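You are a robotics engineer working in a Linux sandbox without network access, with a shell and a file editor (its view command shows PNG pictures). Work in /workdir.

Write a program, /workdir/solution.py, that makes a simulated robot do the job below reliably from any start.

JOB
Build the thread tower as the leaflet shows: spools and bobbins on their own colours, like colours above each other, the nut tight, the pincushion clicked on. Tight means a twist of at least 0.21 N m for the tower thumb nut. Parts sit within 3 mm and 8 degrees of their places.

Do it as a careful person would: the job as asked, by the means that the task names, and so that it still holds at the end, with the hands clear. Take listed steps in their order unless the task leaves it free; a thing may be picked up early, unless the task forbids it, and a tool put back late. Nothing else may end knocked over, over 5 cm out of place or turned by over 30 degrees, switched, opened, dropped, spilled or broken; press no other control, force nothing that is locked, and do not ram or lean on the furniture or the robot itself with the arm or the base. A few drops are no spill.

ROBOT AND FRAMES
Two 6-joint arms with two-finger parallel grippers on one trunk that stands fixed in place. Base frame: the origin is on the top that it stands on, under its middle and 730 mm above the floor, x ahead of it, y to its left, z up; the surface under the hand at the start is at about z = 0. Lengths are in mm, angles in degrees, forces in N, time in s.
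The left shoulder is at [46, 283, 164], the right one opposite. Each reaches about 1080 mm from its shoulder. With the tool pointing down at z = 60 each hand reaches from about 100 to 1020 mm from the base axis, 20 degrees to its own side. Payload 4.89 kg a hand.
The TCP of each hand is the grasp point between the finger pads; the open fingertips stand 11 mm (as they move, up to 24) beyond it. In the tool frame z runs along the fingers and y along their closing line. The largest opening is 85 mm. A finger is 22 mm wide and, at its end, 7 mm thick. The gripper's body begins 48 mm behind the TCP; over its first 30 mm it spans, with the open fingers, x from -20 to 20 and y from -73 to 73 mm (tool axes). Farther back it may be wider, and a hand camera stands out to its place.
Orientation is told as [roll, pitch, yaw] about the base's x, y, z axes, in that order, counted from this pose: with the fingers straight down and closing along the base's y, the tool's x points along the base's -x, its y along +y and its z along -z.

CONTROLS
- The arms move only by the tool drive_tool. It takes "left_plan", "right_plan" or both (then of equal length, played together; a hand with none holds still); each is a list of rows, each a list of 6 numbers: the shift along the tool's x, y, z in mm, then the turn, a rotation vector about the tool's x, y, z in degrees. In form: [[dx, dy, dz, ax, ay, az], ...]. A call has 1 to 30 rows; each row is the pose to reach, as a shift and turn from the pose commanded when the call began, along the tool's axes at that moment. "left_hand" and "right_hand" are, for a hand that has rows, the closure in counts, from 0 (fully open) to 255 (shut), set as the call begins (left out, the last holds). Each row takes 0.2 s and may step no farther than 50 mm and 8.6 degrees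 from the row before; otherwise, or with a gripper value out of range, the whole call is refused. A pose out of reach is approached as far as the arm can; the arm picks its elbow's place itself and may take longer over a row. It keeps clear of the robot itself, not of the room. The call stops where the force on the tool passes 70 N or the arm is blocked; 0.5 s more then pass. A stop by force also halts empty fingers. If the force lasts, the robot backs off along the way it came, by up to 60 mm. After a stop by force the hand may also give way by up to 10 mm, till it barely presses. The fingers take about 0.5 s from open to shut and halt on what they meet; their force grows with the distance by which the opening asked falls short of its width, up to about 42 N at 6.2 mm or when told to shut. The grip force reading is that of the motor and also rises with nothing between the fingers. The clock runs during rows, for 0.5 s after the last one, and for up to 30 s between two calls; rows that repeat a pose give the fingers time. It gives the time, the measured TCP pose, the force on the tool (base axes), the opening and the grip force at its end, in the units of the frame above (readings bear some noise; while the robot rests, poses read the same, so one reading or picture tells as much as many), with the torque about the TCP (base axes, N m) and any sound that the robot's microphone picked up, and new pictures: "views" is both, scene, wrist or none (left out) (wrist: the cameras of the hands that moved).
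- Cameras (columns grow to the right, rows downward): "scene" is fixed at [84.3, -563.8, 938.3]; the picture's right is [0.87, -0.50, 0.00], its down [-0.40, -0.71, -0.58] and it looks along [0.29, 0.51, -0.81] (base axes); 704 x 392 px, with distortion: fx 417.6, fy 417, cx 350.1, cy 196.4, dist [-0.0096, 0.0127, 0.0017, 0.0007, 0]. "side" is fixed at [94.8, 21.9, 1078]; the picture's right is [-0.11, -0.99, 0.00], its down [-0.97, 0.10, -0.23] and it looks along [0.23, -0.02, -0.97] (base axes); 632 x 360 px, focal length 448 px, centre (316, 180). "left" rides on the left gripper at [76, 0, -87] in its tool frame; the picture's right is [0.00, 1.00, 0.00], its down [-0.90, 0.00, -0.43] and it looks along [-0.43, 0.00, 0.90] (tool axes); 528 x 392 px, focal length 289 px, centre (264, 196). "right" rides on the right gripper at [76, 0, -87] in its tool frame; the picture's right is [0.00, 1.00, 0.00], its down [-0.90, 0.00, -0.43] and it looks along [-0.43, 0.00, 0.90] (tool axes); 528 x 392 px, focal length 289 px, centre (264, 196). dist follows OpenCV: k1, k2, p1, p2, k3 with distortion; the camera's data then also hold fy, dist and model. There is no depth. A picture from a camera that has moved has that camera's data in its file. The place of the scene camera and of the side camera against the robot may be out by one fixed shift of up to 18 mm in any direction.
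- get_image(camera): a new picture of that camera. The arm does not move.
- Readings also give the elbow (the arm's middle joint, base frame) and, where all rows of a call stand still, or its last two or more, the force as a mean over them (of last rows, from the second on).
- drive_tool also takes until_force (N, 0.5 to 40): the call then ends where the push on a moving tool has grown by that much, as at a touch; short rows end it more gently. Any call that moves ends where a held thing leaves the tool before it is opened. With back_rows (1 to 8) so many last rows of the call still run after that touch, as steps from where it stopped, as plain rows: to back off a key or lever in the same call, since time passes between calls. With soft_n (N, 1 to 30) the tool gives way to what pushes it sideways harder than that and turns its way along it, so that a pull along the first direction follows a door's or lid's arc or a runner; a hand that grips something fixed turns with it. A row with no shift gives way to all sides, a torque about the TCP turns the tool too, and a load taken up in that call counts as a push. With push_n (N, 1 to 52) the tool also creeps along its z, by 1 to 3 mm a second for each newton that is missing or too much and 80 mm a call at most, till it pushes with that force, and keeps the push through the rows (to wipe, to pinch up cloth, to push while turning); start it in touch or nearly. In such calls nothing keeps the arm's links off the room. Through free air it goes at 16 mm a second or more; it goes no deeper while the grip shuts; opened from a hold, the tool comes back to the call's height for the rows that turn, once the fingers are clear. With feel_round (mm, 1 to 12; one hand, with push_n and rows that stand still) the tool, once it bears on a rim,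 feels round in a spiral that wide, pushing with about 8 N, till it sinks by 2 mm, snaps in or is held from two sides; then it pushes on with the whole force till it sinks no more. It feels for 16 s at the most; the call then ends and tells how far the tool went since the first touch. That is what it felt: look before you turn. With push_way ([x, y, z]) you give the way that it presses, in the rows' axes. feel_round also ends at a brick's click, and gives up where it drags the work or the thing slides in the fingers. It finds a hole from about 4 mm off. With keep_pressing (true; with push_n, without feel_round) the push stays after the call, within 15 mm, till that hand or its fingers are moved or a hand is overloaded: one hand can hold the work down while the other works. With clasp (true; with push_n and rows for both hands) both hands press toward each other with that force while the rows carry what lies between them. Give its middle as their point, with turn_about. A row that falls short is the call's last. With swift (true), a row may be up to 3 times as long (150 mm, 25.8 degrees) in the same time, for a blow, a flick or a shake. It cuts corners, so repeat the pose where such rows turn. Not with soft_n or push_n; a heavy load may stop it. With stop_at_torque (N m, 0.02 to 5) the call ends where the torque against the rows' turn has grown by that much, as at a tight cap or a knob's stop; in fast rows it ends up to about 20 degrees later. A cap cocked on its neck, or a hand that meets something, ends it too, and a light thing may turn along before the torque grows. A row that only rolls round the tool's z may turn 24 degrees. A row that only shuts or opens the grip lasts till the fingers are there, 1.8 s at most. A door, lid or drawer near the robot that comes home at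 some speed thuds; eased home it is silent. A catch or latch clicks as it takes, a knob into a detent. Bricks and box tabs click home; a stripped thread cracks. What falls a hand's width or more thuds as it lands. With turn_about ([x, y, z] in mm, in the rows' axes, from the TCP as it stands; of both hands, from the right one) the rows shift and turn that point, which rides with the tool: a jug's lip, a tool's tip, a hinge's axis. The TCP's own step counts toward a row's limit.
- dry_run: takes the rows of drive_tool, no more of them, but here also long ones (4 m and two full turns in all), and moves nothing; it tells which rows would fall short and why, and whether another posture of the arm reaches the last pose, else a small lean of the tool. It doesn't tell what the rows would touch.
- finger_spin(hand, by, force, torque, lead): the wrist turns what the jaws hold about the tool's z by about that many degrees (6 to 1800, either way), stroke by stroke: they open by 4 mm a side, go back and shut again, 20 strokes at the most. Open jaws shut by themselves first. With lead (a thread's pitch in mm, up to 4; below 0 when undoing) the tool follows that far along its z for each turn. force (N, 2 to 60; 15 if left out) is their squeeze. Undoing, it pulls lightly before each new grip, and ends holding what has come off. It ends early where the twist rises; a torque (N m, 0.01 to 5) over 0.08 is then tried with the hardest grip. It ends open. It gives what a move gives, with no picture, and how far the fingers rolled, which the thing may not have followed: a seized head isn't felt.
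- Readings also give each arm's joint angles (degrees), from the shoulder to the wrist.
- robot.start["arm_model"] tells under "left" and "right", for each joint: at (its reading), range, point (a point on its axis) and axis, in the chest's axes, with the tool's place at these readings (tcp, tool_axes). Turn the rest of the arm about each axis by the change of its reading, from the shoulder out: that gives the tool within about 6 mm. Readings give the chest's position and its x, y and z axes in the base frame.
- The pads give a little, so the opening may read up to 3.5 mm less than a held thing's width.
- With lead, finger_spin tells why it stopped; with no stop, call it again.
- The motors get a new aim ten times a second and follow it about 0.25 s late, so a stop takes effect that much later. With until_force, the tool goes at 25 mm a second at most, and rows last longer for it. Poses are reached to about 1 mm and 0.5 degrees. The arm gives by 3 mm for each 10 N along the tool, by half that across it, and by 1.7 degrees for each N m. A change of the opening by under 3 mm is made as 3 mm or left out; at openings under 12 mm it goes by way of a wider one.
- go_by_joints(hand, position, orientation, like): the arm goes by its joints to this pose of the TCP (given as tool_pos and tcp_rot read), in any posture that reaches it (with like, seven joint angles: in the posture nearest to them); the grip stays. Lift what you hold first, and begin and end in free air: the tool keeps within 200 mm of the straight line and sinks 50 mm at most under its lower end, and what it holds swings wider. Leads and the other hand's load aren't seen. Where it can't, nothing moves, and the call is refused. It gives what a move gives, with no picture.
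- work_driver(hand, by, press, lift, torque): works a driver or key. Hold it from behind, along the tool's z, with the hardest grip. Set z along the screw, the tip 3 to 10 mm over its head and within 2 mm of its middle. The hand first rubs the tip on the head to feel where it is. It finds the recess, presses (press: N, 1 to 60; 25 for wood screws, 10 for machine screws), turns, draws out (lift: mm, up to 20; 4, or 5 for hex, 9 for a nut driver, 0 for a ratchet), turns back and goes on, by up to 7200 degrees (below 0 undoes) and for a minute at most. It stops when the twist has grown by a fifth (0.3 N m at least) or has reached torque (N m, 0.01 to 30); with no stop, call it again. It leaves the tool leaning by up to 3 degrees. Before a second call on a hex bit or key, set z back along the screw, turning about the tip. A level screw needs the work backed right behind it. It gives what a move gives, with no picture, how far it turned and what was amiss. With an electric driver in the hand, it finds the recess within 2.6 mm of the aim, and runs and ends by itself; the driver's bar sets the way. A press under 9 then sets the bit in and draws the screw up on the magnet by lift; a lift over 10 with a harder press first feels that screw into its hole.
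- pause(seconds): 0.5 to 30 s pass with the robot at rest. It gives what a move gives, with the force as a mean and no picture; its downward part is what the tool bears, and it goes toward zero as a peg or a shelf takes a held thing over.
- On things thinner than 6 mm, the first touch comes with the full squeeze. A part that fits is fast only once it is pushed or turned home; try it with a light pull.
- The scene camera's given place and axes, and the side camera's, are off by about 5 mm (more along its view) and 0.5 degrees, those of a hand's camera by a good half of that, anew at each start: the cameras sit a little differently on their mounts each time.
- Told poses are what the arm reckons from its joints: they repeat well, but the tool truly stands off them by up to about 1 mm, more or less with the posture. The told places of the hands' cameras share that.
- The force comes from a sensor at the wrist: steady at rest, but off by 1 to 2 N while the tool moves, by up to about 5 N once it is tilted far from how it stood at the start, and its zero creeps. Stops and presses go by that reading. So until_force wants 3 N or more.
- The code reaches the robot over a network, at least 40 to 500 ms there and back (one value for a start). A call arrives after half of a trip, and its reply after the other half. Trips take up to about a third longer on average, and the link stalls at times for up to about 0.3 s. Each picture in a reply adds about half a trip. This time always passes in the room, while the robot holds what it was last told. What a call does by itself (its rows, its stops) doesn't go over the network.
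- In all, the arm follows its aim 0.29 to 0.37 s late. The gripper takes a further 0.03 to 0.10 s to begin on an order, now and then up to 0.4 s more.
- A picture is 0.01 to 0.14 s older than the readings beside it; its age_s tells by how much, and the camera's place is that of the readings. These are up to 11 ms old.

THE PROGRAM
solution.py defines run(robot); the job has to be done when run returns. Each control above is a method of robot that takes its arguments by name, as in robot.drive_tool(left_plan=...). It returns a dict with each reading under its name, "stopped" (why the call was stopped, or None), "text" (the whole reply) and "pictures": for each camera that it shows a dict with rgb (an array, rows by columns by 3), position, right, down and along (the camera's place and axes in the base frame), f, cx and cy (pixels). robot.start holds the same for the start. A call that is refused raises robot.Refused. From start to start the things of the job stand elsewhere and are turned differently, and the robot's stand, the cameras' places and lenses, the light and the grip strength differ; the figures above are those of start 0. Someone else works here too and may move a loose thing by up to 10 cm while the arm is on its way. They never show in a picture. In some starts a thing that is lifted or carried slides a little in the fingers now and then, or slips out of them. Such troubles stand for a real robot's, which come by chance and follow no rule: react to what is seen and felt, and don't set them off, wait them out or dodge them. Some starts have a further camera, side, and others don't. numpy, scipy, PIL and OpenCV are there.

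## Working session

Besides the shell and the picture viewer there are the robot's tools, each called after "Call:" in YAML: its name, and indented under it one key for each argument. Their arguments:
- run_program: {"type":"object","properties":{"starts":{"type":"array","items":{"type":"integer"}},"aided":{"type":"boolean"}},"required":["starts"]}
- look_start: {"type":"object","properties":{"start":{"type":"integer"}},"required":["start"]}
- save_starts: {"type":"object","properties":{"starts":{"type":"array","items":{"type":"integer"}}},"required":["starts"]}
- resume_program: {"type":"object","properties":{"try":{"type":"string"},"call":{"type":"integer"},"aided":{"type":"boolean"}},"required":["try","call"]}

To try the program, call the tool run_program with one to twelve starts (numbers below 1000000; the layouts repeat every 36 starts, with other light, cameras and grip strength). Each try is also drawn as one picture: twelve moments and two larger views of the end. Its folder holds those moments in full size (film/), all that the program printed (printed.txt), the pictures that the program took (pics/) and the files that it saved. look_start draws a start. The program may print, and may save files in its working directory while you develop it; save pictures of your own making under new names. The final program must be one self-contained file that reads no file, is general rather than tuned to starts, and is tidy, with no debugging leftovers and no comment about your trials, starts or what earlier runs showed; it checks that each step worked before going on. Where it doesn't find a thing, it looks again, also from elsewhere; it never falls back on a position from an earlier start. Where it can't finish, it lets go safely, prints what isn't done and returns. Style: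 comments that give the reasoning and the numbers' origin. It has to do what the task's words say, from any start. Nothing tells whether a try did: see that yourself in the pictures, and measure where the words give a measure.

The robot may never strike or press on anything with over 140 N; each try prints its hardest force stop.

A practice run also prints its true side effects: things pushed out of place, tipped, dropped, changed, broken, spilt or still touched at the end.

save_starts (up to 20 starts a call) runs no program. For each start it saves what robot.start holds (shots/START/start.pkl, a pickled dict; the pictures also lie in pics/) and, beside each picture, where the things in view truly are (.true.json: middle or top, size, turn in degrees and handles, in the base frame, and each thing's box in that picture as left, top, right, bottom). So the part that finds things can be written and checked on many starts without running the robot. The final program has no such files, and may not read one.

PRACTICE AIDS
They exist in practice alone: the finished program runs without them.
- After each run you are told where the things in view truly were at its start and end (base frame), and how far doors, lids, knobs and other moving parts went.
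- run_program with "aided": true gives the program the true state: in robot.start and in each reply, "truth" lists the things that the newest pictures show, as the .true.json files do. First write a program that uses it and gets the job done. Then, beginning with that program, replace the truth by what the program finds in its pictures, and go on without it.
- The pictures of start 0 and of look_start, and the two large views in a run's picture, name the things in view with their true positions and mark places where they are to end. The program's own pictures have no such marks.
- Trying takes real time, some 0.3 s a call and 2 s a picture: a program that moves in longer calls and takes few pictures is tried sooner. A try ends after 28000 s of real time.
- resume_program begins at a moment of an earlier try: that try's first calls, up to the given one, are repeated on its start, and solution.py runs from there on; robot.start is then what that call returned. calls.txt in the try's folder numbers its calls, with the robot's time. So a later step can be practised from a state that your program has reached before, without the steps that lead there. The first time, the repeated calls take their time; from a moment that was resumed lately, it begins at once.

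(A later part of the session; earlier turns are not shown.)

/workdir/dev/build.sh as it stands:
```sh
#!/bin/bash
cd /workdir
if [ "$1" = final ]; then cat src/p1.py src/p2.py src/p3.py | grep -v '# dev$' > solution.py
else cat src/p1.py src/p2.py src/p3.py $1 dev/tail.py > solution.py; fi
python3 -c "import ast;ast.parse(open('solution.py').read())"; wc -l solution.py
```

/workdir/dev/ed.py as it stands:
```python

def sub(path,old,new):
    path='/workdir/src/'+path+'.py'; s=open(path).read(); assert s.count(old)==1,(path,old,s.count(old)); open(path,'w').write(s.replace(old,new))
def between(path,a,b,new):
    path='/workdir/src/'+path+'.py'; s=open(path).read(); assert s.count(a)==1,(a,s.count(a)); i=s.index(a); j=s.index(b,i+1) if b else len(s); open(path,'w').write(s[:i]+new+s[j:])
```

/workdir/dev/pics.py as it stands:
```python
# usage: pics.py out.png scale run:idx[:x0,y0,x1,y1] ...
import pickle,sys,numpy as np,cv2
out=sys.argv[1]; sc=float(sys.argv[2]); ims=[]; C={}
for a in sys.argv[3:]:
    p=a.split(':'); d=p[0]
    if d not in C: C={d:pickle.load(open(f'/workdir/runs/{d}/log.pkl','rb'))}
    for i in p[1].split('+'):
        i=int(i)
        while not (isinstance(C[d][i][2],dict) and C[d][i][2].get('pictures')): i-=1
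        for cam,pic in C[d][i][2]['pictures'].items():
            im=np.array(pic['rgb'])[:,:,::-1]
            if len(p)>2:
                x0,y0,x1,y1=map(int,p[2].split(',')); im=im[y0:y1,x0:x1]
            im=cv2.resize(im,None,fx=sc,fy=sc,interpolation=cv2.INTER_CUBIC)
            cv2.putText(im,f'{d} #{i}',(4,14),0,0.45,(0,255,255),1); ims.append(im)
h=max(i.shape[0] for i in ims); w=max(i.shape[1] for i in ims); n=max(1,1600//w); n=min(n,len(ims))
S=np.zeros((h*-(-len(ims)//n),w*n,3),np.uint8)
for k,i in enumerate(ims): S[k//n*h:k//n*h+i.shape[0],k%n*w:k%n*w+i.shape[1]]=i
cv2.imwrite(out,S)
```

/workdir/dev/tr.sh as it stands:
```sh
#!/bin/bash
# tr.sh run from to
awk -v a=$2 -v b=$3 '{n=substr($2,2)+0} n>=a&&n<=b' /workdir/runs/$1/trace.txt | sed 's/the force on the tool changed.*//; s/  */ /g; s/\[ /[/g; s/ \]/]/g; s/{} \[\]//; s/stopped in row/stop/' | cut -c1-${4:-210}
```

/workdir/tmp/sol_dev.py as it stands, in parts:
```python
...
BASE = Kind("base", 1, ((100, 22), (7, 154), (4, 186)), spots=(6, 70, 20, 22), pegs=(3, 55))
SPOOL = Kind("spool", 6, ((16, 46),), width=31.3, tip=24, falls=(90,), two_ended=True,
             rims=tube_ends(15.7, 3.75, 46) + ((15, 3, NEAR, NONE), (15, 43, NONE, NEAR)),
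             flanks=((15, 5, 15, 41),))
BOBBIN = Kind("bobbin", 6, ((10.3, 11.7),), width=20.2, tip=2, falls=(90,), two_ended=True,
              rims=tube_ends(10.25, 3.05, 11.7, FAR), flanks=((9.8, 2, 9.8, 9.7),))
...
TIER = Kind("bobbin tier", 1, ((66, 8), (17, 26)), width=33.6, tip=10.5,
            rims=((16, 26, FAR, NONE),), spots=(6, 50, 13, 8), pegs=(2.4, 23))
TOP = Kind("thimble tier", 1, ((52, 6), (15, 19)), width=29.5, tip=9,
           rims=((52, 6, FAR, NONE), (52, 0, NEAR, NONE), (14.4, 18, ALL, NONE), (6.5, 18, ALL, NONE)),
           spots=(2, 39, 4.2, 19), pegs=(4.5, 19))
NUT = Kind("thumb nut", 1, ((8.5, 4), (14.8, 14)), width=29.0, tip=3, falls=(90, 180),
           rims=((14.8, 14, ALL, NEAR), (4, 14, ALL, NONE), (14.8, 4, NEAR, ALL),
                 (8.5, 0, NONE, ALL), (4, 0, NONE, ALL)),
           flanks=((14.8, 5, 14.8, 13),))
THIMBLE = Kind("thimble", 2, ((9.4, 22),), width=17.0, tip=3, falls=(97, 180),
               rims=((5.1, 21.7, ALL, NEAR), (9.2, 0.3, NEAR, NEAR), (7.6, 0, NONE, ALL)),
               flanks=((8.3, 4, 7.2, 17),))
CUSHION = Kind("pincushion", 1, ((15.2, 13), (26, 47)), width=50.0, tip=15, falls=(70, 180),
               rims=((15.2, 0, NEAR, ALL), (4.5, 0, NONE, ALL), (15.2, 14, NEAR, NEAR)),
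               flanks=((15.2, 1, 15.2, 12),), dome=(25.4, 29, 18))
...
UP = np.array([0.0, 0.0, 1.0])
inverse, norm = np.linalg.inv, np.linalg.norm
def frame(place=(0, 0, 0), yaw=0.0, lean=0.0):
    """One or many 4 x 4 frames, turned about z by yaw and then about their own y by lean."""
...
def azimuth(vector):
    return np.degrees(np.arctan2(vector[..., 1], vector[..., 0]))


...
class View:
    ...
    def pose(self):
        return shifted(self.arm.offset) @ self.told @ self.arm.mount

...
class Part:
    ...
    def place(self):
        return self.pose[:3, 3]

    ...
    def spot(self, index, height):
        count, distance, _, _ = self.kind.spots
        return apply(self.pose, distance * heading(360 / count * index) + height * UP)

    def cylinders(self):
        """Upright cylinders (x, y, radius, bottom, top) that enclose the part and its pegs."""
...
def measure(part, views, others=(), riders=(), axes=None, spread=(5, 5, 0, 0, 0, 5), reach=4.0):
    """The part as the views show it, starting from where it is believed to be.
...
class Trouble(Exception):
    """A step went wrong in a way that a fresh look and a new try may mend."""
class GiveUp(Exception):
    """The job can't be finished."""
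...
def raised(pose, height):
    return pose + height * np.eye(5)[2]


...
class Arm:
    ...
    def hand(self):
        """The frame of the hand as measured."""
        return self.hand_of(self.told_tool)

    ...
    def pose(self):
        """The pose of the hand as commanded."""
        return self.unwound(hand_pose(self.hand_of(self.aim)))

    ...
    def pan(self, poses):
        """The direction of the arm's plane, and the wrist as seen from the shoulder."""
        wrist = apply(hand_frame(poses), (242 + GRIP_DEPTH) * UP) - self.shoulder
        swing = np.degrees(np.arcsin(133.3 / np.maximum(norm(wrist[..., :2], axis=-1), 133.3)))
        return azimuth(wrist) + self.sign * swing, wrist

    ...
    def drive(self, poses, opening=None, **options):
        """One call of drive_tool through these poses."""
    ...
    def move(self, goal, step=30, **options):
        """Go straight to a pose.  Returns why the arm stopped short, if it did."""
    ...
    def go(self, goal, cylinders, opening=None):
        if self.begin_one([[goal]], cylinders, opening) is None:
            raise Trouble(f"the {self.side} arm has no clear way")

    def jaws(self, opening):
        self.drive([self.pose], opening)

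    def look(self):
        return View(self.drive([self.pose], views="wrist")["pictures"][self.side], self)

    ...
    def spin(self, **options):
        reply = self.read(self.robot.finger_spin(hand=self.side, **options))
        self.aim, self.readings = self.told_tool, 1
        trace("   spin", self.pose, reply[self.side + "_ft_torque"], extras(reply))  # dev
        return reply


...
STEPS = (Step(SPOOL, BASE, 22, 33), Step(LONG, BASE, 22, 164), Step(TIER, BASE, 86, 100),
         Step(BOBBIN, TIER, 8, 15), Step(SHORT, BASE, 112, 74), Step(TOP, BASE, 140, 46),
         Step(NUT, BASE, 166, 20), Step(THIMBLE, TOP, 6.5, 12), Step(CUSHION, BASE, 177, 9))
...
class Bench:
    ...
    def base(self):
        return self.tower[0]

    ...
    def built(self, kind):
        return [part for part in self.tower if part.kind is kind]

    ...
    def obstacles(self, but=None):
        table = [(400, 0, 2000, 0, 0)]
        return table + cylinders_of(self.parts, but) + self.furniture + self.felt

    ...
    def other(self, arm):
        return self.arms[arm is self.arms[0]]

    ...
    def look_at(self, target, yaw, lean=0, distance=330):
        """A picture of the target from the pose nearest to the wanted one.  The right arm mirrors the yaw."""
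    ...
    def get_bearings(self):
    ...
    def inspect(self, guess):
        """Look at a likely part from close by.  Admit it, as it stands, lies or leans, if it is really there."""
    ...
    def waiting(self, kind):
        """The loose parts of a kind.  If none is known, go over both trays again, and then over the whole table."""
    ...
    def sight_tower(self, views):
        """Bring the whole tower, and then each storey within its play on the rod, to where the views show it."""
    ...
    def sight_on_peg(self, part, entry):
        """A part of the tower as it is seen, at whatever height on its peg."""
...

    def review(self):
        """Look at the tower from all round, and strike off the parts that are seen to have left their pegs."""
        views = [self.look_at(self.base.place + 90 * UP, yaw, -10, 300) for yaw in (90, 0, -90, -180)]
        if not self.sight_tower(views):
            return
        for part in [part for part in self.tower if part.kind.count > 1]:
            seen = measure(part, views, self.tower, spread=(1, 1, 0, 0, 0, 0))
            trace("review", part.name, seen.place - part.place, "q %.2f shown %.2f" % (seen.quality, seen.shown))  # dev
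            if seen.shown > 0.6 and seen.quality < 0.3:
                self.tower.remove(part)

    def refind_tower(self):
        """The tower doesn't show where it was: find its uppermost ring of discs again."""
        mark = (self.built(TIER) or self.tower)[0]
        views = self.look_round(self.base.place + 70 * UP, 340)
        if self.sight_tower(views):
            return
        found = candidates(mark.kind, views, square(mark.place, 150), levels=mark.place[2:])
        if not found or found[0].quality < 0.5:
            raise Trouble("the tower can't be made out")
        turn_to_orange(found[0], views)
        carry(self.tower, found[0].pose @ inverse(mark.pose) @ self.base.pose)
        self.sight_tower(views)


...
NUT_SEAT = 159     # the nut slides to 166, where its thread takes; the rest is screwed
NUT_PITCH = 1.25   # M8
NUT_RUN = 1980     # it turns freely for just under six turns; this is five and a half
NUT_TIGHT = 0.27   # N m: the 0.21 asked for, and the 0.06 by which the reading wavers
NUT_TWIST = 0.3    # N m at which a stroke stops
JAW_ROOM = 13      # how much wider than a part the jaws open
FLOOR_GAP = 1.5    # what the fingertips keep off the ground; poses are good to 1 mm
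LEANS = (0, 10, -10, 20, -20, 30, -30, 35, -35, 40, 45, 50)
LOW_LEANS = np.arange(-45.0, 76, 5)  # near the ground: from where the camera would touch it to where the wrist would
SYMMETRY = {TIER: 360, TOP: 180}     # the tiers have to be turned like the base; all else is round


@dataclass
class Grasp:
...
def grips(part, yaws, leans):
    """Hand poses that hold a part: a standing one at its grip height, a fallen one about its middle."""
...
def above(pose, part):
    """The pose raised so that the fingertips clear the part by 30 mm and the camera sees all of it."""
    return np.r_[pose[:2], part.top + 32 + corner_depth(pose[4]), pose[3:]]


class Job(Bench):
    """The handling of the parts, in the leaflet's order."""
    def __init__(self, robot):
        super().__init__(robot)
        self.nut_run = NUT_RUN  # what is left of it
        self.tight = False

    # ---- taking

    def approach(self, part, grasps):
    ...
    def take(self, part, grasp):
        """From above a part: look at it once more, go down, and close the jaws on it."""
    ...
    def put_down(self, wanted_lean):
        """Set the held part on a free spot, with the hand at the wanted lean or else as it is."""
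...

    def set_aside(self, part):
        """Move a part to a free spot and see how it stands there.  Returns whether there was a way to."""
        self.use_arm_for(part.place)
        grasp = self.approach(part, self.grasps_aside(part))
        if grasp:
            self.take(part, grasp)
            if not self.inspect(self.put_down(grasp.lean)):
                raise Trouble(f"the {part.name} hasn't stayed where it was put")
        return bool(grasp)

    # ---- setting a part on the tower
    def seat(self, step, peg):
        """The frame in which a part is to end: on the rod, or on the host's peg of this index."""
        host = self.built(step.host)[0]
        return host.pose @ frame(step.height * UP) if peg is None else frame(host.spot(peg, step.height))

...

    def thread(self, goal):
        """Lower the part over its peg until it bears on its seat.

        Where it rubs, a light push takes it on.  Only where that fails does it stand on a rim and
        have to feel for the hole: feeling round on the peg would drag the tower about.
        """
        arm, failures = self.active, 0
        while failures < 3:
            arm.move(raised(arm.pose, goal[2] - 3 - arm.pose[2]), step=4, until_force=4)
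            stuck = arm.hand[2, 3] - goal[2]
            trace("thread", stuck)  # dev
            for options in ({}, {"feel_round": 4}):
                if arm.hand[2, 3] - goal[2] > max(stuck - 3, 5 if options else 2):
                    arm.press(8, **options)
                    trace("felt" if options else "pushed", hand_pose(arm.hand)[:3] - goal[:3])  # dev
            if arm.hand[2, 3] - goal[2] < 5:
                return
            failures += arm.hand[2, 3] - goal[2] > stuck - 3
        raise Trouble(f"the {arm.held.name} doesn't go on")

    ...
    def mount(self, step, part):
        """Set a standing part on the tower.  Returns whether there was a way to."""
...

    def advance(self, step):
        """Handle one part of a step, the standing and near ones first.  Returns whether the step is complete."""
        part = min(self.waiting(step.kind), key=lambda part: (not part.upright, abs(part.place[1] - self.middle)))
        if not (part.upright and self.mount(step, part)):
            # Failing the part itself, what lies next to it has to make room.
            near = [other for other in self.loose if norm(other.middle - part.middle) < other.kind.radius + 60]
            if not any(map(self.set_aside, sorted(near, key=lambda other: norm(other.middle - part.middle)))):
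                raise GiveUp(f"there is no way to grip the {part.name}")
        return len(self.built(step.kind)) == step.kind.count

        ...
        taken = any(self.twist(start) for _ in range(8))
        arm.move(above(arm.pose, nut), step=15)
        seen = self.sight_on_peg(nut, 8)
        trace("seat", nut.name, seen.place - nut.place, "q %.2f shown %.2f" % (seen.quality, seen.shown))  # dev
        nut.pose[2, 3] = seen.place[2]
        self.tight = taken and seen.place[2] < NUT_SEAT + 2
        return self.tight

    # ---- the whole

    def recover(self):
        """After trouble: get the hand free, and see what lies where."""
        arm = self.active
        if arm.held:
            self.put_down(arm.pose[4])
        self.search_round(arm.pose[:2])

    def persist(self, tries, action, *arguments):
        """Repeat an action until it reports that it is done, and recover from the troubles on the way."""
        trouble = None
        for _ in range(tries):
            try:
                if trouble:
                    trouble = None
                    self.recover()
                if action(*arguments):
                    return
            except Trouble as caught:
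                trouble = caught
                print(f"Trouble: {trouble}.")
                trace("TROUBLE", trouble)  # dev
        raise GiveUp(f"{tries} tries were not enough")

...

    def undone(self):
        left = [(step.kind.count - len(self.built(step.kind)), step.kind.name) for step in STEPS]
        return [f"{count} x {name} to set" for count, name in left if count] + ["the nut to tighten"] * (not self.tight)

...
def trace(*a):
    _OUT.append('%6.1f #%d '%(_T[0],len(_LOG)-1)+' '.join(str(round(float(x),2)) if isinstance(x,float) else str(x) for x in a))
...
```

```bash
cd /workdir && cat > tmp/e.py <<'EOF'
import sys; sys.path.insert(0,'dev')
from ed import *
between('p3','    def review(self):','    def refind_tower','''    def is_missing(self, part, views):
        """Whether the views show a part's peg bare.  Seated, it matches by over 0.5; its disc alone by about 0.2."""
        seen = measure(part, views, self.tower, spread=(0.3, 0.3, 0, 0, 0, 0), reach=2.0)
        trace("review", part.name, seen.place - part.place, "q %.2f shown %.2f" % (seen.quality, seen.shown))  # dev
        return seen.shown > 0.6 and seen.quality < 0.42

    def review(self):
        """Look at the tower from all round.  A part that seems to be off its peg gets a closer look."""
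        views = [self.look_at(self.base.place + 90 * UP, yaw, -10, 300) for yaw in (90, 0, -90, -180)]
        if not self.sight_tower(views):
            self.refind_tower()
        for part in self.tower:
            if part.kind.count > 1 and self.is_missing(part, views):
                inward = azimuth(self.base.place - part.place) * self.active.sign
                if self.is_missing(part, [self.look_at(part.middle, inward + turn, -10, 230) for turn in (-45, 0, 45)]):
                    self.tower.remove(part)
                    raise Trouble(f"the {part.name} has left its peg")

''')
between('p3','    def thread(self, goal):','            stuck = ','''    def thread(self, goal):
        """Lower the part over its peg until it bears on its seat.  A bobbin stops short, or it would rock its tier.

        Where a part rubs, a light push takes it on.  Only where that fails does it stand on a rim and
        have to feel for the hole: feeling round on the peg would drag the tower about.
        """
        arm, failures = self.active, 0
        end = goal[2] + (1 if arm.held.kind is BOBBIN else -3)
        while failures < 3:
            if not arm.move(raised(arm.pose, end - arm.pose[2]), step=4, until_force=4):
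                trace("thread", arm.hand[2, 3] - goal[2])  # dev
                return
''')
between('p3','    def advance(self, step):','    # ---- the whole','''    def fetch(self, step):
        """Handle one part of a step, the standing and near ones first."""
        part = min(self.waiting(step.kind), key=lambda part: (not part.upright, abs(part.place[1] - self.middle)))
        if not (part.upright and self.mount(step, part)):
            # Failing the part itself, what lies next to it has to make room.
            near = [other for other in self.loose if norm(other.middle - part.middle) < other.kind.radius + 60]
            if not any(map(self.set_aside, sorted(near, key=lambda other: norm(other.middle - part.middle)))):
                raise GiveUp(f"there is no way to grip the {part.name}")

    def take_off(self, part):
        """Put the tower's uppermost part back on a tray."""
        if part.kind is CUSHION:
            raise GiveUp("the pincushion is clicked on, and pulling at it would lift the tower")
        if part.kind is NUT:
            self.unscrew(part)
            self.lay_down(0)
            return
        self.tower.remove(part)
        self.loose.append(part)
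        if not self.set_aside(part):
            raise GiveUp(f"there is no way to take the {part.name} off again")

    # ---- the nut

    def reach_nut(self, nut, turn, rise):
        """Lower the open jaws of the upright hand round the nut, so far turned and raised from the plain grip."""
        arm = self.active
        grip = raised(grips(nut, [0.0], 0)[0], rise)
        grip[3] = arm.pan(grip)[0] + turn
        arm.go(above(grip, nut), self.obstacles(), NUT.width + JAW_ROOM)
        if measure(nut, [arm.look()], self.tower).quality < 0.35:
            self.refind_tower()
            raise Trouble("the thumb nut isn't where it was")
        arm.move(grip, step=5, until_force=8)

    def twist(self, start):
        """One slow stroke with the hardest grip.  Returns whether the nut then bears the twist that is asked for."""
        arm = self.active
        arm.move(start)
        arm.jaws(0)
        if abs(arm.opening - NUT.width) < 3:
            stopped = arm.drive(np.linspace(start, start + NUT_STROKE, 31)[1:], stop_at_torque=NUT_TWIST)["stopped"]
            if stopped:  # after a stop the arm swings back a little: bear against the nut again
                arm.move(arm.pose + NUT_STROKE / 20)
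        taken = arm.torque > NUT_TIGHT
        trace("twist", arm.torque)  # dev
        arm.jaws(NUT.width + JAW_ROOM)
        return taken

    def tighten(self, nut):
        """Screw the nut down until it takes the twist and is seen to sit on the tier.

        Quick strokes stop short of the seat: meeting it at speed jolts the tower, and bobbins may jump off.
        """
        arm = self.active
        self.reach_nut(nut, 60, 3)  # the hand sinks up to 3 mm more than the nut, and must not reach the tier's hub
        for _ in range(3):  # a call makes over two turns
            if self.nut_run > 30:
                reply = arm.spin(by=min(self.nut_run, 1800), lead=NUT_PITCH, torque=NUT_TWIST)
                self.nut_run = 0 if reply["stopped"] else self.nut_run - reply["fingers rolled"]
        nut.pose[2, 3] = NUT_SEAT
        start = np.r_[arm.pose[:2], grips(nut, [0.0], 0)[0, 2] + 2, arm.pan(arm.pose)[0], 0]
        taken = any(self.twist(start) for _ in range(8))
        arm.move(above(arm.pose, nut), step=15)
        seen = self.sight_on_peg(nut, 8)
        trace("seat", nut.name, seen.place - nut.place, "q %.2f shown %.2f" % (seen.quality, seen.shown))  # dev
        nut.pose[2, 3] = seen.place[2]
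        self.tight = taken and seen.place[2] < NUT_SEAT + 2

    def unscrew(self, nut):
        """Loosen the nut with a slow stroke, and spin it until it comes away in the jaws."""
        arm = self.active
        self.reach_nut(nut, -60, 2)
        arm.jaws(0)
        held = Part(NUT, frame((nut.place[2] - arm.pose[2]) * UP))
        self.tight, self.nut_run = False, NUT_RUN
        arm.drive(np.linspace(arm.pose, arm.pose - NUT_STROKE, 31)[1:])
        if not any("come off" in str(arm.spin(by=-1800, lead=-NUT_PITCH, torque=NUT_TWIST)["stopped"]) for _ in range(4)):
            raise GiveUp("the thumb nut doesn't come off again")
        self.tower.remove(nut)
        arm.held = held

''')
sub('p3','''            self.take(part, grasp)
            if not self.inspect(self.put_down(grasp.lean)):
                raise Trouble(f"the {part.name} hasn't stayed where it was put")
        return bool(grasp)
''','''            self.take(part, grasp)
            self.lay_down(grasp.lean)
        return bool(grasp)
''')
sub('p3','''    def set_aside(self, part):
        """Move a part to a free spot and see how it stands there.  Returns whether there was a way to."""
''','''    def lay_down(self, lean):
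        """Put the held part down, and see how it stands there."""
        part = self.put_down(lean)
        if not self.inspect(part):
            raise Trouble(f"the {part.name} hasn't stayed where it was put")

    def set_aside(self, part):
        """Move a part to a free spot.  Returns whether there was a way to."""
''')
between('p3','    def persist(','    def undone','''    def advance(self):
        """Do what the state of the tower calls for next.  Returns whether there was anything left to do."""
        last, order = self.tower[-1], [BASE] + [step.kind for step in STEPS]
        step = next((step for step in STEPS if len(self.built(step.kind)) < step.kind.count), None)
        if step and step.kind is not THIMBLE and order.index(step.kind) < order.index(last.kind):
            self.waiting(step.kind)  # a part is lost lower down; only once it is found is the way to its peg cleared
            self.take_off(last)
        elif last.kind is NUT and not self.tight:
            self.tighten(last)
        elif last.kind in REVIEW_AFTER and last is not self.reviewed and len(self.built(last.kind)) == last.kind.count:
            self.review()
            self.reviewed = last
        elif step:
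            self.fetch(step)
        else:
            return False
        return True

    def build(self):
        """Follow the leaflet, and recover from the troubles on the way for as long as the tower still grows."""
        self.get_bearings()
        troubled, most, idle = False, 0, 0
        while idle < PATIENCE:
            try:
                if troubled:
                    troubled = False
                    self.recover()
                if not self.advance():
                    return
            except Trouble as trouble:
                troubled = True
                print(f"Trouble: {trouble}.")
                trace("TROUBLE", trouble)  # dev
            most, idle = (len(self.tower), 0) if len(self.tower) > most else (most, idle + 1)
        raise GiveUp(f"{PATIENCE} tries have not taken the tower further")

''')
sub('p3','''NUT_TWIST = 0.3    # N m at which a stroke stops
''','''NUT_TWIST = 0.3    # N m at which a stroke stops
NUT_STROKE = np.array([0, 0, -NUT_PITCH / 6, -60, 0])  # a sixth of a turn
''')
sub('p3','''SYMMETRY = {TIER: 360, TOP: 180}     # the tiers have to be turned like the base; all else is round
''','''SYMMETRY = {TIER: 360, TOP: 180}     # the tiers have to be turned like the base; all else is round
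REVIEW_AFTER = (BOBBIN, TOP, NUT, CUSHION)  # each makes the pegs below harder to get at, or may shake them
PATIENCE = 24      # moves in a row that add nothing: enough to take ten parts off and put them back
''')
sub('p3','''        self.tight = False

    # ---- taking''','''        self.tight = False
        self.reviewed = None    # the uppermost part when the tower was last found whole

    # ---- taking''')
EOF
python3 tmp/e.py && cat > dev/x_skip.py <<'EOF'


# Pretend that one bobbin was set although it stays on the tray, and hide that until a chosen review.
_mount, _review = Job.mount, Job.review
_S = {}
def _m(self, step, part):
    if part.kind is BOBBIN and part.colour == int(abs(self.base.place[0])) % 6 and 'skipped' not in _S:
        _S['skipped'] = part; self.loose.remove(part); self.furniture += part.cylinders()
        self.tower.append(Part(BOBBIN, self.seat(step, part.colour), part.colour)); trace('SKIP', part.name)
        return True
    return _mount(self, step, part)
def _r(self):
    if 'done' not in _S and self.tower[-1].kind is not WHEN(self): return
    if 'done' not in _S: self.furniture.remove(_S['skipped'].cylinders()[0])
    _S['done'] = 1
    _review(self)
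Job.mount, Job.review = _m, _r
WHEN = lambda job: NUT if job.middle < 0 else TOP
EOF
dev/build.sh dev/x_skip.py
```

```text
1753 solution.py
```

Call:
run_program:
  starts: [38,41]
  aided: true

```text
start 38: the program ran to its end; ended at 1599 s after 715 calls; force stops 0; side effects: none; picture: runs/035_start38/film.png
truly, at the start (base frame, mm): thread tower base middle [308.0, -30.0, 93.0], turned -88.0 degrees; wooden spool middle [366.0, 260.0, 30.0], turned -8.0 degrees; matching bobbin middle [238.0, 260.0, 13.0], turned -90.0 degrees; wooden spool middle [488.0, 225.0, 23.0], turned -2.0 degrees; matching bobbin middle [318.0, 258.0, 13.0], turned 110.0 degrees; wooden spool middle [493.0, 294.0, 23.0], turned 112.0 degrees; matching bobbin middle [395.0, 194.0, 13.0], turned 20.0 degrees; wooden spool middle [312.0, 319.0, 30.0], turned -65.0 degrees; matching bobbin middle [348.0, 216.0, 13.0], turned -43.0 degrees; wooden spool middle [422.0, 260.0, 30.0], turned -90.0 degrees; matching bobbin middle [272.0, 196.0, 13.0], turned 3.0 degrees; wooden spool middle [477.0, 147.0, 23.0], turned -31.0 degrees; matching bobbin middle [435.0, 198.0, 13.0], turned -147.0 degrees; long column middle [381.0, 117.0, 39.0], turned -64.0 degrees; short column middle [329.0, 117.0, 21.0], turned 106.0 degrees; bobbin tier middle [412.0, -382.0, 20.0], turned -90.0 degrees
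truly, at the end (base frame, mm): thread tower base middle [307.0, -30.0, 93.0], turned -88.0 degrees; wooden spool middle [249.0, -67.0, 45.0], turned -8.0 degrees; matching bobbin middle [265.0, -56.0, 100.0], turned -76.0 degrees; wooden spool middle [311.0, -100.0, 45.0], turned -33.0 degrees; matching bobbin middle [308.0, -79.0, 100.0], turned 108.0 degrees; wooden spool middle [370.0, -62.0, 45.0], turned 112.0 degrees; matching bobbin middle [352.0, -54.0, 100.0], turned 13.0 degrees; wooden spool middle [366.0, 7.0, 45.0], turned -66.0 degrees; matching bobbin middle [351.0, -4.0, 100.0], turned -43.0 degrees; wooden spool middle [305.0, 40.0, 45.0], turned -90.0 degrees; matching bobbin middle [307.0, 20.0, 100.0], turned 1.0 degrees; wooden spool middle [246.0, 2.0, 45.0], turned -30.0 degrees; matching bobbin middle [264.0, -6.0, 100.0], turned 39.0 degrees; long column middle [307.0, -30.0, 54.0], turned -61.0 degrees; short column middle [307.0, -30.0, 126.0], turned 111.0 degrees; bobbin tier middle [307.0, -30.0, 99.0], turned -89.0 degrees
Trouble: the green bobbin has left its peg.
The thread tower is built.

start 41: the program ran to its end; ended at 681 s after 432 calls; force stops 0; side effects: none; picture: runs/035_start41/film.png
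truly, at the start (base frame, mm): thread tower base middle [310.0, 71.0, 93.0], turned -92.0 degrees; wooden spool middle [491.0, 267.0, 23.0], turned -130.0 degrees; matching bobbin middle [485.0, 329.0, 6.0], turned 172.0 degrees; wooden spool middle [320.0, 428.0, 30.0], turned -17.0 degrees; matching bobbin middle [224.0, 250.0, 13.0], turned 177.0 degrees; wooden spool middle [416.0, 426.0, 30.0], turned -151.0 degrees; matching bobbin middle [287.0, 370.0, 13.0], turned 50.0 degrees; wooden spool middle [492.0, 425.0, 23.0], turned 104.0 degrees; matching bobbin middle [296.0, 294.0, 13.0], turned -90.0 degrees; wooden spool middle [422.0, 360.0, 30.0], turned -90.0 degrees; matching bobbin middle [260.0, 418.0, 13.0], turned -33.0 degrees; wooden spool middle [358.0, 294.0, 30.0], turned -90.0 degrees; matching bobbin middle [289.0, 260.0, 13.0], turned -95.0 degrees; long column middle [415.0, 232.0, 39.0], turned -90.0 degrees; short column middle [370.0, 226.0, 21.0], turned -77.0 degrees; bobbin tier middle [412.0, -282.0, 20.0], turned -90.0 degrees
truly, at the end (base frame, mm): thread tower base middle [310.0, 71.0, 93.0], turned -92.0 degrees; wooden spool middle [248.0, 38.0, 45.0], turned -129.0 degrees; matching bobbin middle [265.0, 48.0, 100.0], turned 174.0 degrees; wooden spool middle [308.0, 2.0, 45.0], turned -15.0 degrees; matching bobbin middle [308.0, 22.0, 100.0], turned 118.0 degrees; wooden spool middle [370.0, 35.0, 45.0], turned -119.0 degrees; matching bobbin middle [352.0, 45.0, 100.0], turned 49.0 degrees; wooden spool middle [371.0, 105.0, 45.0], turned 104.0 degrees; matching bobbin middle [355.0, 95.0, 100.0], turned -88.0 degrees; wooden spool middle [312.0, 141.0, 45.0], turned -90.0 degrees; matching bobbin middle [312.0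, 121.0, 100.0], turned 18.0 degrees; wooden spool middle [250.0, 108.0, 45.0], turned -88.0 degrees; matching bobbin middle [268.0, 98.0, 100.0], turned -74.0 degrees; long column middle [309.0, 72.0, 54.0], turned -88.0 degrees; short column middle [310.0, 71.0, 126.0], turned -79.0 degrees; bobbin tier middle [310.0, 71.0, 99.0], turned -92.0 degrees
Trouble: the yellow spool slipped out of the fingers.
Trouble: the thimble tier slipped out of the fingers.
Trouble: the thimble tier slipped out of the fingers.
Traceback (most recent call last):
  File "solution.py", line 1750, in run
    try: _run(_Rec(robot))
         ~~~~^^^^^^^^^^^^^
  File "solution.py", line 1699, in run
    stage()
    ~~~~~^^
  File "solution.py", line 1675, in build
    if not self.advance():
           ~~~~~~~~~~~~^^
  File "solution.py", line 1658, in advance
    self.review()
    ~~~~~~~~~~~^^
  File "solution.py", line 1716, in _r
    if 'done' not in _S: self.furniture.remove(_S['skipped'].cylinders()[0])
                                               ~~^^^^^^^^^^^
KeyError: 'skipped'
```

```bash
cd /workdir && dev/build.sh && python3 dev/rep.py 035 | cut -c1-230; grep -E "review green bobbin|SKIP" runs/035_start38/trace.txt; grep -nE "grasp thimble tier|TROUBLE" runs/035_start41/trace.txt
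```

```text
1735 solution.py
035_start38 | review 0.13 minshown 1.04 61 | seat 0.62 tower 0.64 true 0.61 | twist ['', '', '', 'row 10', '', '', '', 'row 10'] | heard [(694, 'snap')] | pushed 11 felt [] dry 0 ['cpu', '63.36']
      753.6 #386 TROUBLE the green bobbin has left its peg
      795.6 #410 inspect bobbin [348.05 -110.6 32.3] guess 0.34/90 ['0.32/90', '0.29/90', '0.25/0'] ['0.31/90', '0.33/98', '0.25/4', '0.39/115', '0.31/71', '0.29/51'] [0.96 -4.86 0.] conv -0.25 TRUE [-40. 35.5 67.7] 
      812.6 #421 inspect bobbin [353.7 93.47 10.3] guess 0.51/90 ['0.30/90', '0.27/90', '0.26/0'] ['0.34/91', '0.33/92', '0.27/3', '0.40/104', '0.31/49'] [-4.77 -6.03 0.] conv -0.33 TRUE [-42.9 -67.4 89.7] tilt 0
      830.1 #431 inspect bobbin [445.9 93.52 10.3] guess 0.39/90 ['0.35/90', '0.30/90', '0.23/0'] ['0.34/95', '0.26/7', '0.27/112'] [12.68 17.49 0.] conv -0.24 TRUE [-110.6 105. 2.7] tilt 0
      1048.6 #457 put down [332. 300.6 24.13 105. 0.] tilt 0
      1064.5 #469 inspect thumb nut [332.38 300.46 13.87] guess 0.00/0 ['0.95/0', '0.54/180', '0.31/90'] ['0.96/1', '0.63/179', '0.32/88', '0.82/1', '0.56/52', '0.46/155'] [-0.12 -0.06 0.13] conv 0.30
      1085.3 #480 put down [412. -359.4 28.59 0. 0.] tilt 0
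      1101.2 #492 inspect thimble tier [411.88 -359.24 16.9] guess 0.00/0 ['0.81/0'] ['0.81/1', '0.81/1'] [-0.22 -0.47 -0.4] conv 0.16
      1118.1 #501 put down [352. -279.4 33.31 90. -30.] tilt 0
      1137.8 #513 inspect short column [352.42 -279.65 20.91] guess 0.00/0 ['0.85/0', '0.44/90'] ['0.87/0', '0.57/38'] [0.6 -0.44 0.09] conv 0.20 TRUE [-1. 1.1 0.] tilt 0
      1237.9 #576 true up -2.3 2.3 q 0.62
      492.1 #316 hold thimble tier [-0.67 -1.23 0.86] [-0.03 -2.67 -1.03] q 0.59 shown 0.84 | stayed 0.58
      519.3 #333 hold thumb nut [-11.5 -0.2 -12.49] [-0. 9.36 0.] q 0.48 shown 1.00 | stayed 0.6
      1201.9 #555 hold short column [0.44 -1.46 -0.83] [0. -1.1 -0.] q 0.83 shown 0.69 TRUE [0.8 -0. 0.1] tilt 0 | stayed 0.69
035_start41 | review 9.00 minshown 9.00 0 | seat 0.54 tower 0.68 true 0.63 | twist [] | heard [(121, 'thud')] | pushed 17 felt ['#229', '#232'] dry 0 ['cpu', '42.07']
      192.1 #121 TROUBLE the yellow spool slipped out of the fingers
      224.7 #140 inspect spool [412.02 375.09 30.] guess 0.85/0 ['0.83/0', '0.33/90', '0.33/90'] ['0.84/0', '0.33/92', '0.37/60'] [-0.55 -0.2 0.] conv 0.18 TRUE [-1.5 -0.9 0.] tilt 0
      382.6 #234 true up 6.9 -2.8 q 0.75 TRUE [-1.3 -0.6 -0.5] tilt 0 dyaw -0.2
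      387.6 #238 doubt bobbin tier [1.96 -2.34 0.] q 0.92 shown 0.69
      586.1 #371 TROUBLE the thimble tier slipped out of the fingers
      617.8 #390 inspect thimble tier [278.39 -143.64 16.5] guess 0.86/0 ['0.81/0'] ['0.82/1', '0.82/1'] [0.2 -0.12 0.] conv 0.16
      626.7 #397 TROUBLE the thimble tier slipped out of the fingers
      657.6 #416 inspect thimble tier [280.01 -143.82 16.5] guess 0.85/0 ['0.82/0'] ['0.81/1', '0.81/1'] [0.21 -0.12 0.] conv 0.17
      681.2 #432 CRASH Traceback (most recent call last):
      423.8 #260 hold orange bobbin [-1.19 0.52 -0.85] [0. 6.54 0.] q 0.69 shown 0.88 TRUE [-0.7 -0.5 -0.2] tilt 0 | stayed 0.53
 396.4 #255 SKIP green bobbin
 730.1 #375 review green bobbin [-0. -0.  0.] q 0.24 shown 1.04
 753.6 #386 review green bobbin [0.07 0.08 0.  ] q 0.13 shown 2.02
1183.5 #544 review green bobbin [0.37 0.08 0.  ] q 0.76 shown 2.69
1262.3 #593 review green bobbin [ 0.15 -0.1   0.  ] q 0.70 shown 1.04
1495.9 #647 review green bobbin [0.37 0.01 0.  ] q 0.64 shown 1.12
1592.6 #711 review green bobbin [0.23 0.03 0.  ] q 0.70 shown 1.04
150: 192.1 #121 TROUBLE the yellow spool slipped out of the fingers
497: 579.4 #366 grasp thimble tier 0.64 [ 276.23 -144.06   28.    100.      0.  ] 29.5 96.68 0 tilt 0
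503: 586.1 #371 TROUBLE the thimble tier slipped out of the fingers
520: 619.8 #392 grasp thimble tier 0.65 [ 278.6  -143.75   28.     90.      0.  ] 29.5 94.16 0 tilt 0
526: 626.7 #397 TROUBLE the thimble tier slipped out of the fingers
543: 659.5 #418 grasp thimble tier 0.66 [ 280.23 -143.94   28.    120.      0.  ] 29.5 127.19 0 tilt 0
```

```bash
cd /workdir && dev/tr.sh 035_start41 366 371 170; dev/tr.sh 035_start41 393 397 170;  dev/tr.sh 035_start41 419 426 170; python3 dev/pics.py tmp/a.png 1 035_start41:367+393+419
```

```text
 579.4 #366 drive r [276.23 -144.06 69. 100. 0.] 1 miss [0.59 0.33 0.7] F [0.5, -0.3, -0.5] w 43.7 
 579.4 #366 grasp thimble tier 0.64 [276.23 -144.06 28. 100. 0.] 29.5 96.68 0 tilt 0
 580.3 #367 drive r [276.17 -144.27 68.79 100. 0.09] 1 miss [0.33 0.13 0.49] F [0.3, -0.2, -0.4] w 43.7 {'views': 'wrist'} []
 580.3 #367 hover thimble tier True [-0.03 0.42 0.] -2.0 q 0.77 shown 0.94
 582.9 #368 drive r [276.19 -143.63 28. 100. 0.] 9 miss [0.3 -0.16 0.8] F [-0.3, 0.2, 0.0] w 43.7 {'until_force': 8} []
 584.4 #369 drive r [276.25 -143.73 27.76 100. 0.06] 1 miss [0.11 -0.14 0.36] F [0.0, 0.3, 0.0] w 29.4 {'right_hand': 255} []
 586.1 #371 drive r [276.28 -143.74 220.43 100. -0.02] 7 miss [0.97 0.15 70.83] F [-0.3, 0.4, -0.8] w 0.0 {} ['stop 5 (right hand): the held thing left the tool; the comm
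 586.1 #371 TROUBLE the thimble tier slipped out of the fingers
 620.7 #393 drive r [278.5 -143.8 69.18 90.03 0.] 1 miss [0. -0.6 0.08] F [0.0, 0.4, -0.2] w 43.1 {'views': 'wrist'} []
 620.7 #393 hover thimble tier True [0.18 0.52 0.] 0.9 q 0.75 shown 0.94
 623.4 #394 drive r [278.78 -143.23 28. 90. 0.] 9 miss [0.07 -0.12 0.2] F [-0.2, 0.4, 0.0] w 43.1 {'until_force': 8} []
 625.1 #395 drive r [278.82 -143.25 27.94 90.03 -0.] 1 miss [0.05 -0.08 0.14] F [-0.4, 0.2, 0.1] w 29.4 {'right_hand': 255} []
 626.7 #397 drive r [278.84 -143.27 220.82 90.05 0.] 7 miss [-0.17 0.54 84.32] F [-0.6, 0.6, -0.7] w 0.0 {} ['stop 5 (right hand): the held thing left the tool; the comma
 626.7 #397 TROUBLE the thimble tier slipped out of the fingers
 660.4 #419 drive r [280.34 -144.17 69.21 120.06 0.03] 1 miss [0.59 0.03 -0.69] F [-0.1, 0.7, 0.0] w 42.8 {'views': 'wrist'} []
 660.4 #419 hover thimble tier True [-0.05 0.61 0.] 0.9 q 0.78 shown 0.92
 663.1 #420 drive r [280.17 -143.33 28. 120. 0.] 9 miss [-0.62 -0.39 0.5] F [0.1, 0.5, 0.2] w 42.8 {'until_force': 8} []
 664.8 #421 drive r [280.18 -143.12 27.85 120.06 0.03] 1 miss [-0.35 -0.23 0.25] F [-0.2, 0.5, -0.1] w 29.4 {'right_hand': 255} []
 667.1 #423 drive r [280.18 -143. 220.6 119.95 0.05] 7 miss [0.21 1.25 0.] F [-0.1, 0.5, -1.2] w 29.4 
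 669.4 #424 drive r [310.79 72.72 220.6 126.02 0.1] 8 miss [-0.39 0.43 0.2] F [0.0, 0.1, -1.2] w 29.4 
 670.3 #425 drive r [310.62 72.74 220.54 126.02 0.1] 1 miss [0.17 0.38 -0.06] F [-0.3, 0.2, -0.9] w 29.4 {'views': 'wrist'} []
 670.3 #425 hold thimble tier [0.2 -1.24 0.] [-0. -0. 0.13] q 0.73 shown 0.73 
 670.3 #425 hold thimble tier [-0.78 -1.51 1.15] [0. 0.72 -0.3] q 0.74 shown 0.73 
 670.3 #425 tower [0.29 -0.23 0.11] 0.67 q 0.71 shown 0.19 TRUE [-1.4 -1.1 -0.1] tilt 0 dyaw -0.7
 670.3 #425 storey base [0. 0. 0.] 0.03 q 0.66 shown 0.23 TRUE [-1.4 -1.1 0.] tilt 0 dyaw -0.8
 670.3 #425 storey bobbin tier [0. 0. 0.] -0.01 q 0.81 shown 0.20 TRUE [-1.4 -1.1 0.] tilt 0 dyaw 0.1
 671.5 #426 drive r [310.19 71.59 212.6 126.59 0.1] 1 miss [0.17 0.11 -0.49] F [-0.3, 0.5, -0.5] w 29.4 
```

View /workdir/tmp/a.png

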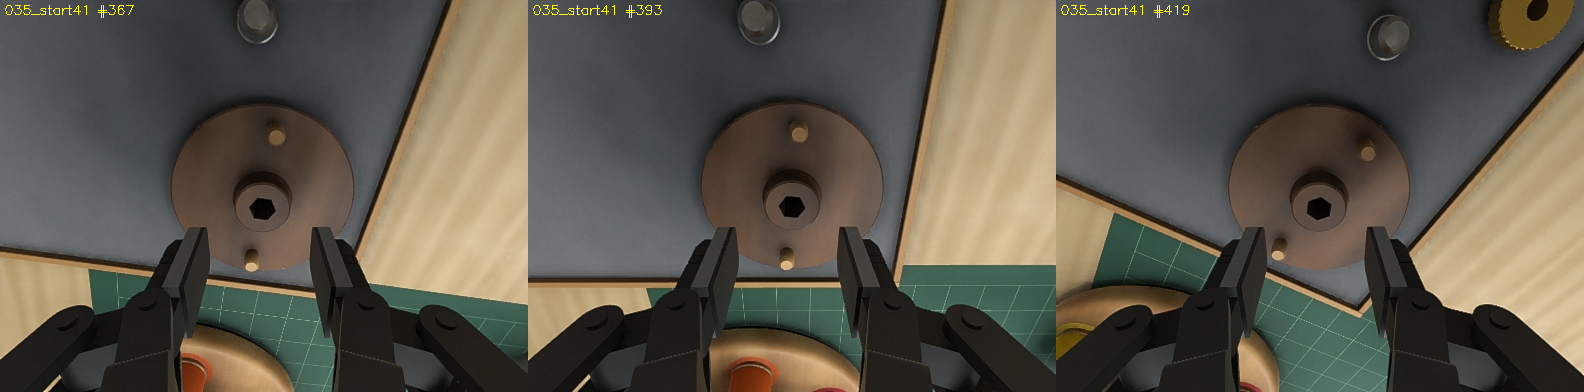

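```bash
cd /workdir && cat > dev/x_slip.py <<'EOF'


# Let each kind of part fall once during its first lift, leaning, so that it lands any way up.
_line_up = Job.line_up
_D = set()
def _lu(self, step, peg, yaw):
    arm = self.active; key = (step.kind, len(self.built(step.kind)))
    if key not in _D and key[1] < (1 if step.kind is SPOOL else 2):
        _D.add(key); rng = np.random.default_rng(int(abs(arm.pose[0]) * 100))
        up = raised(arm.pose, rng.uniform(30, 60))
        arm.move(up)
        up[4] -= np.sign(up[4] - 5) * rng.uniform(10, 40) * (0.3 if step.kind.spots else 1)
        arm.move(up)
        trace("FORCED DROP", arm.held.name)
        arm.jaws(arm.opening + 10); arm.move(raised(arm.pose, 60)); arm.jaws(0)
    return _line_up(self, step, peg, yaw)
Job.line_up = _lu
EOF
dev/build.sh dev/x_slip.py
```

```text
1752 solution.py
```

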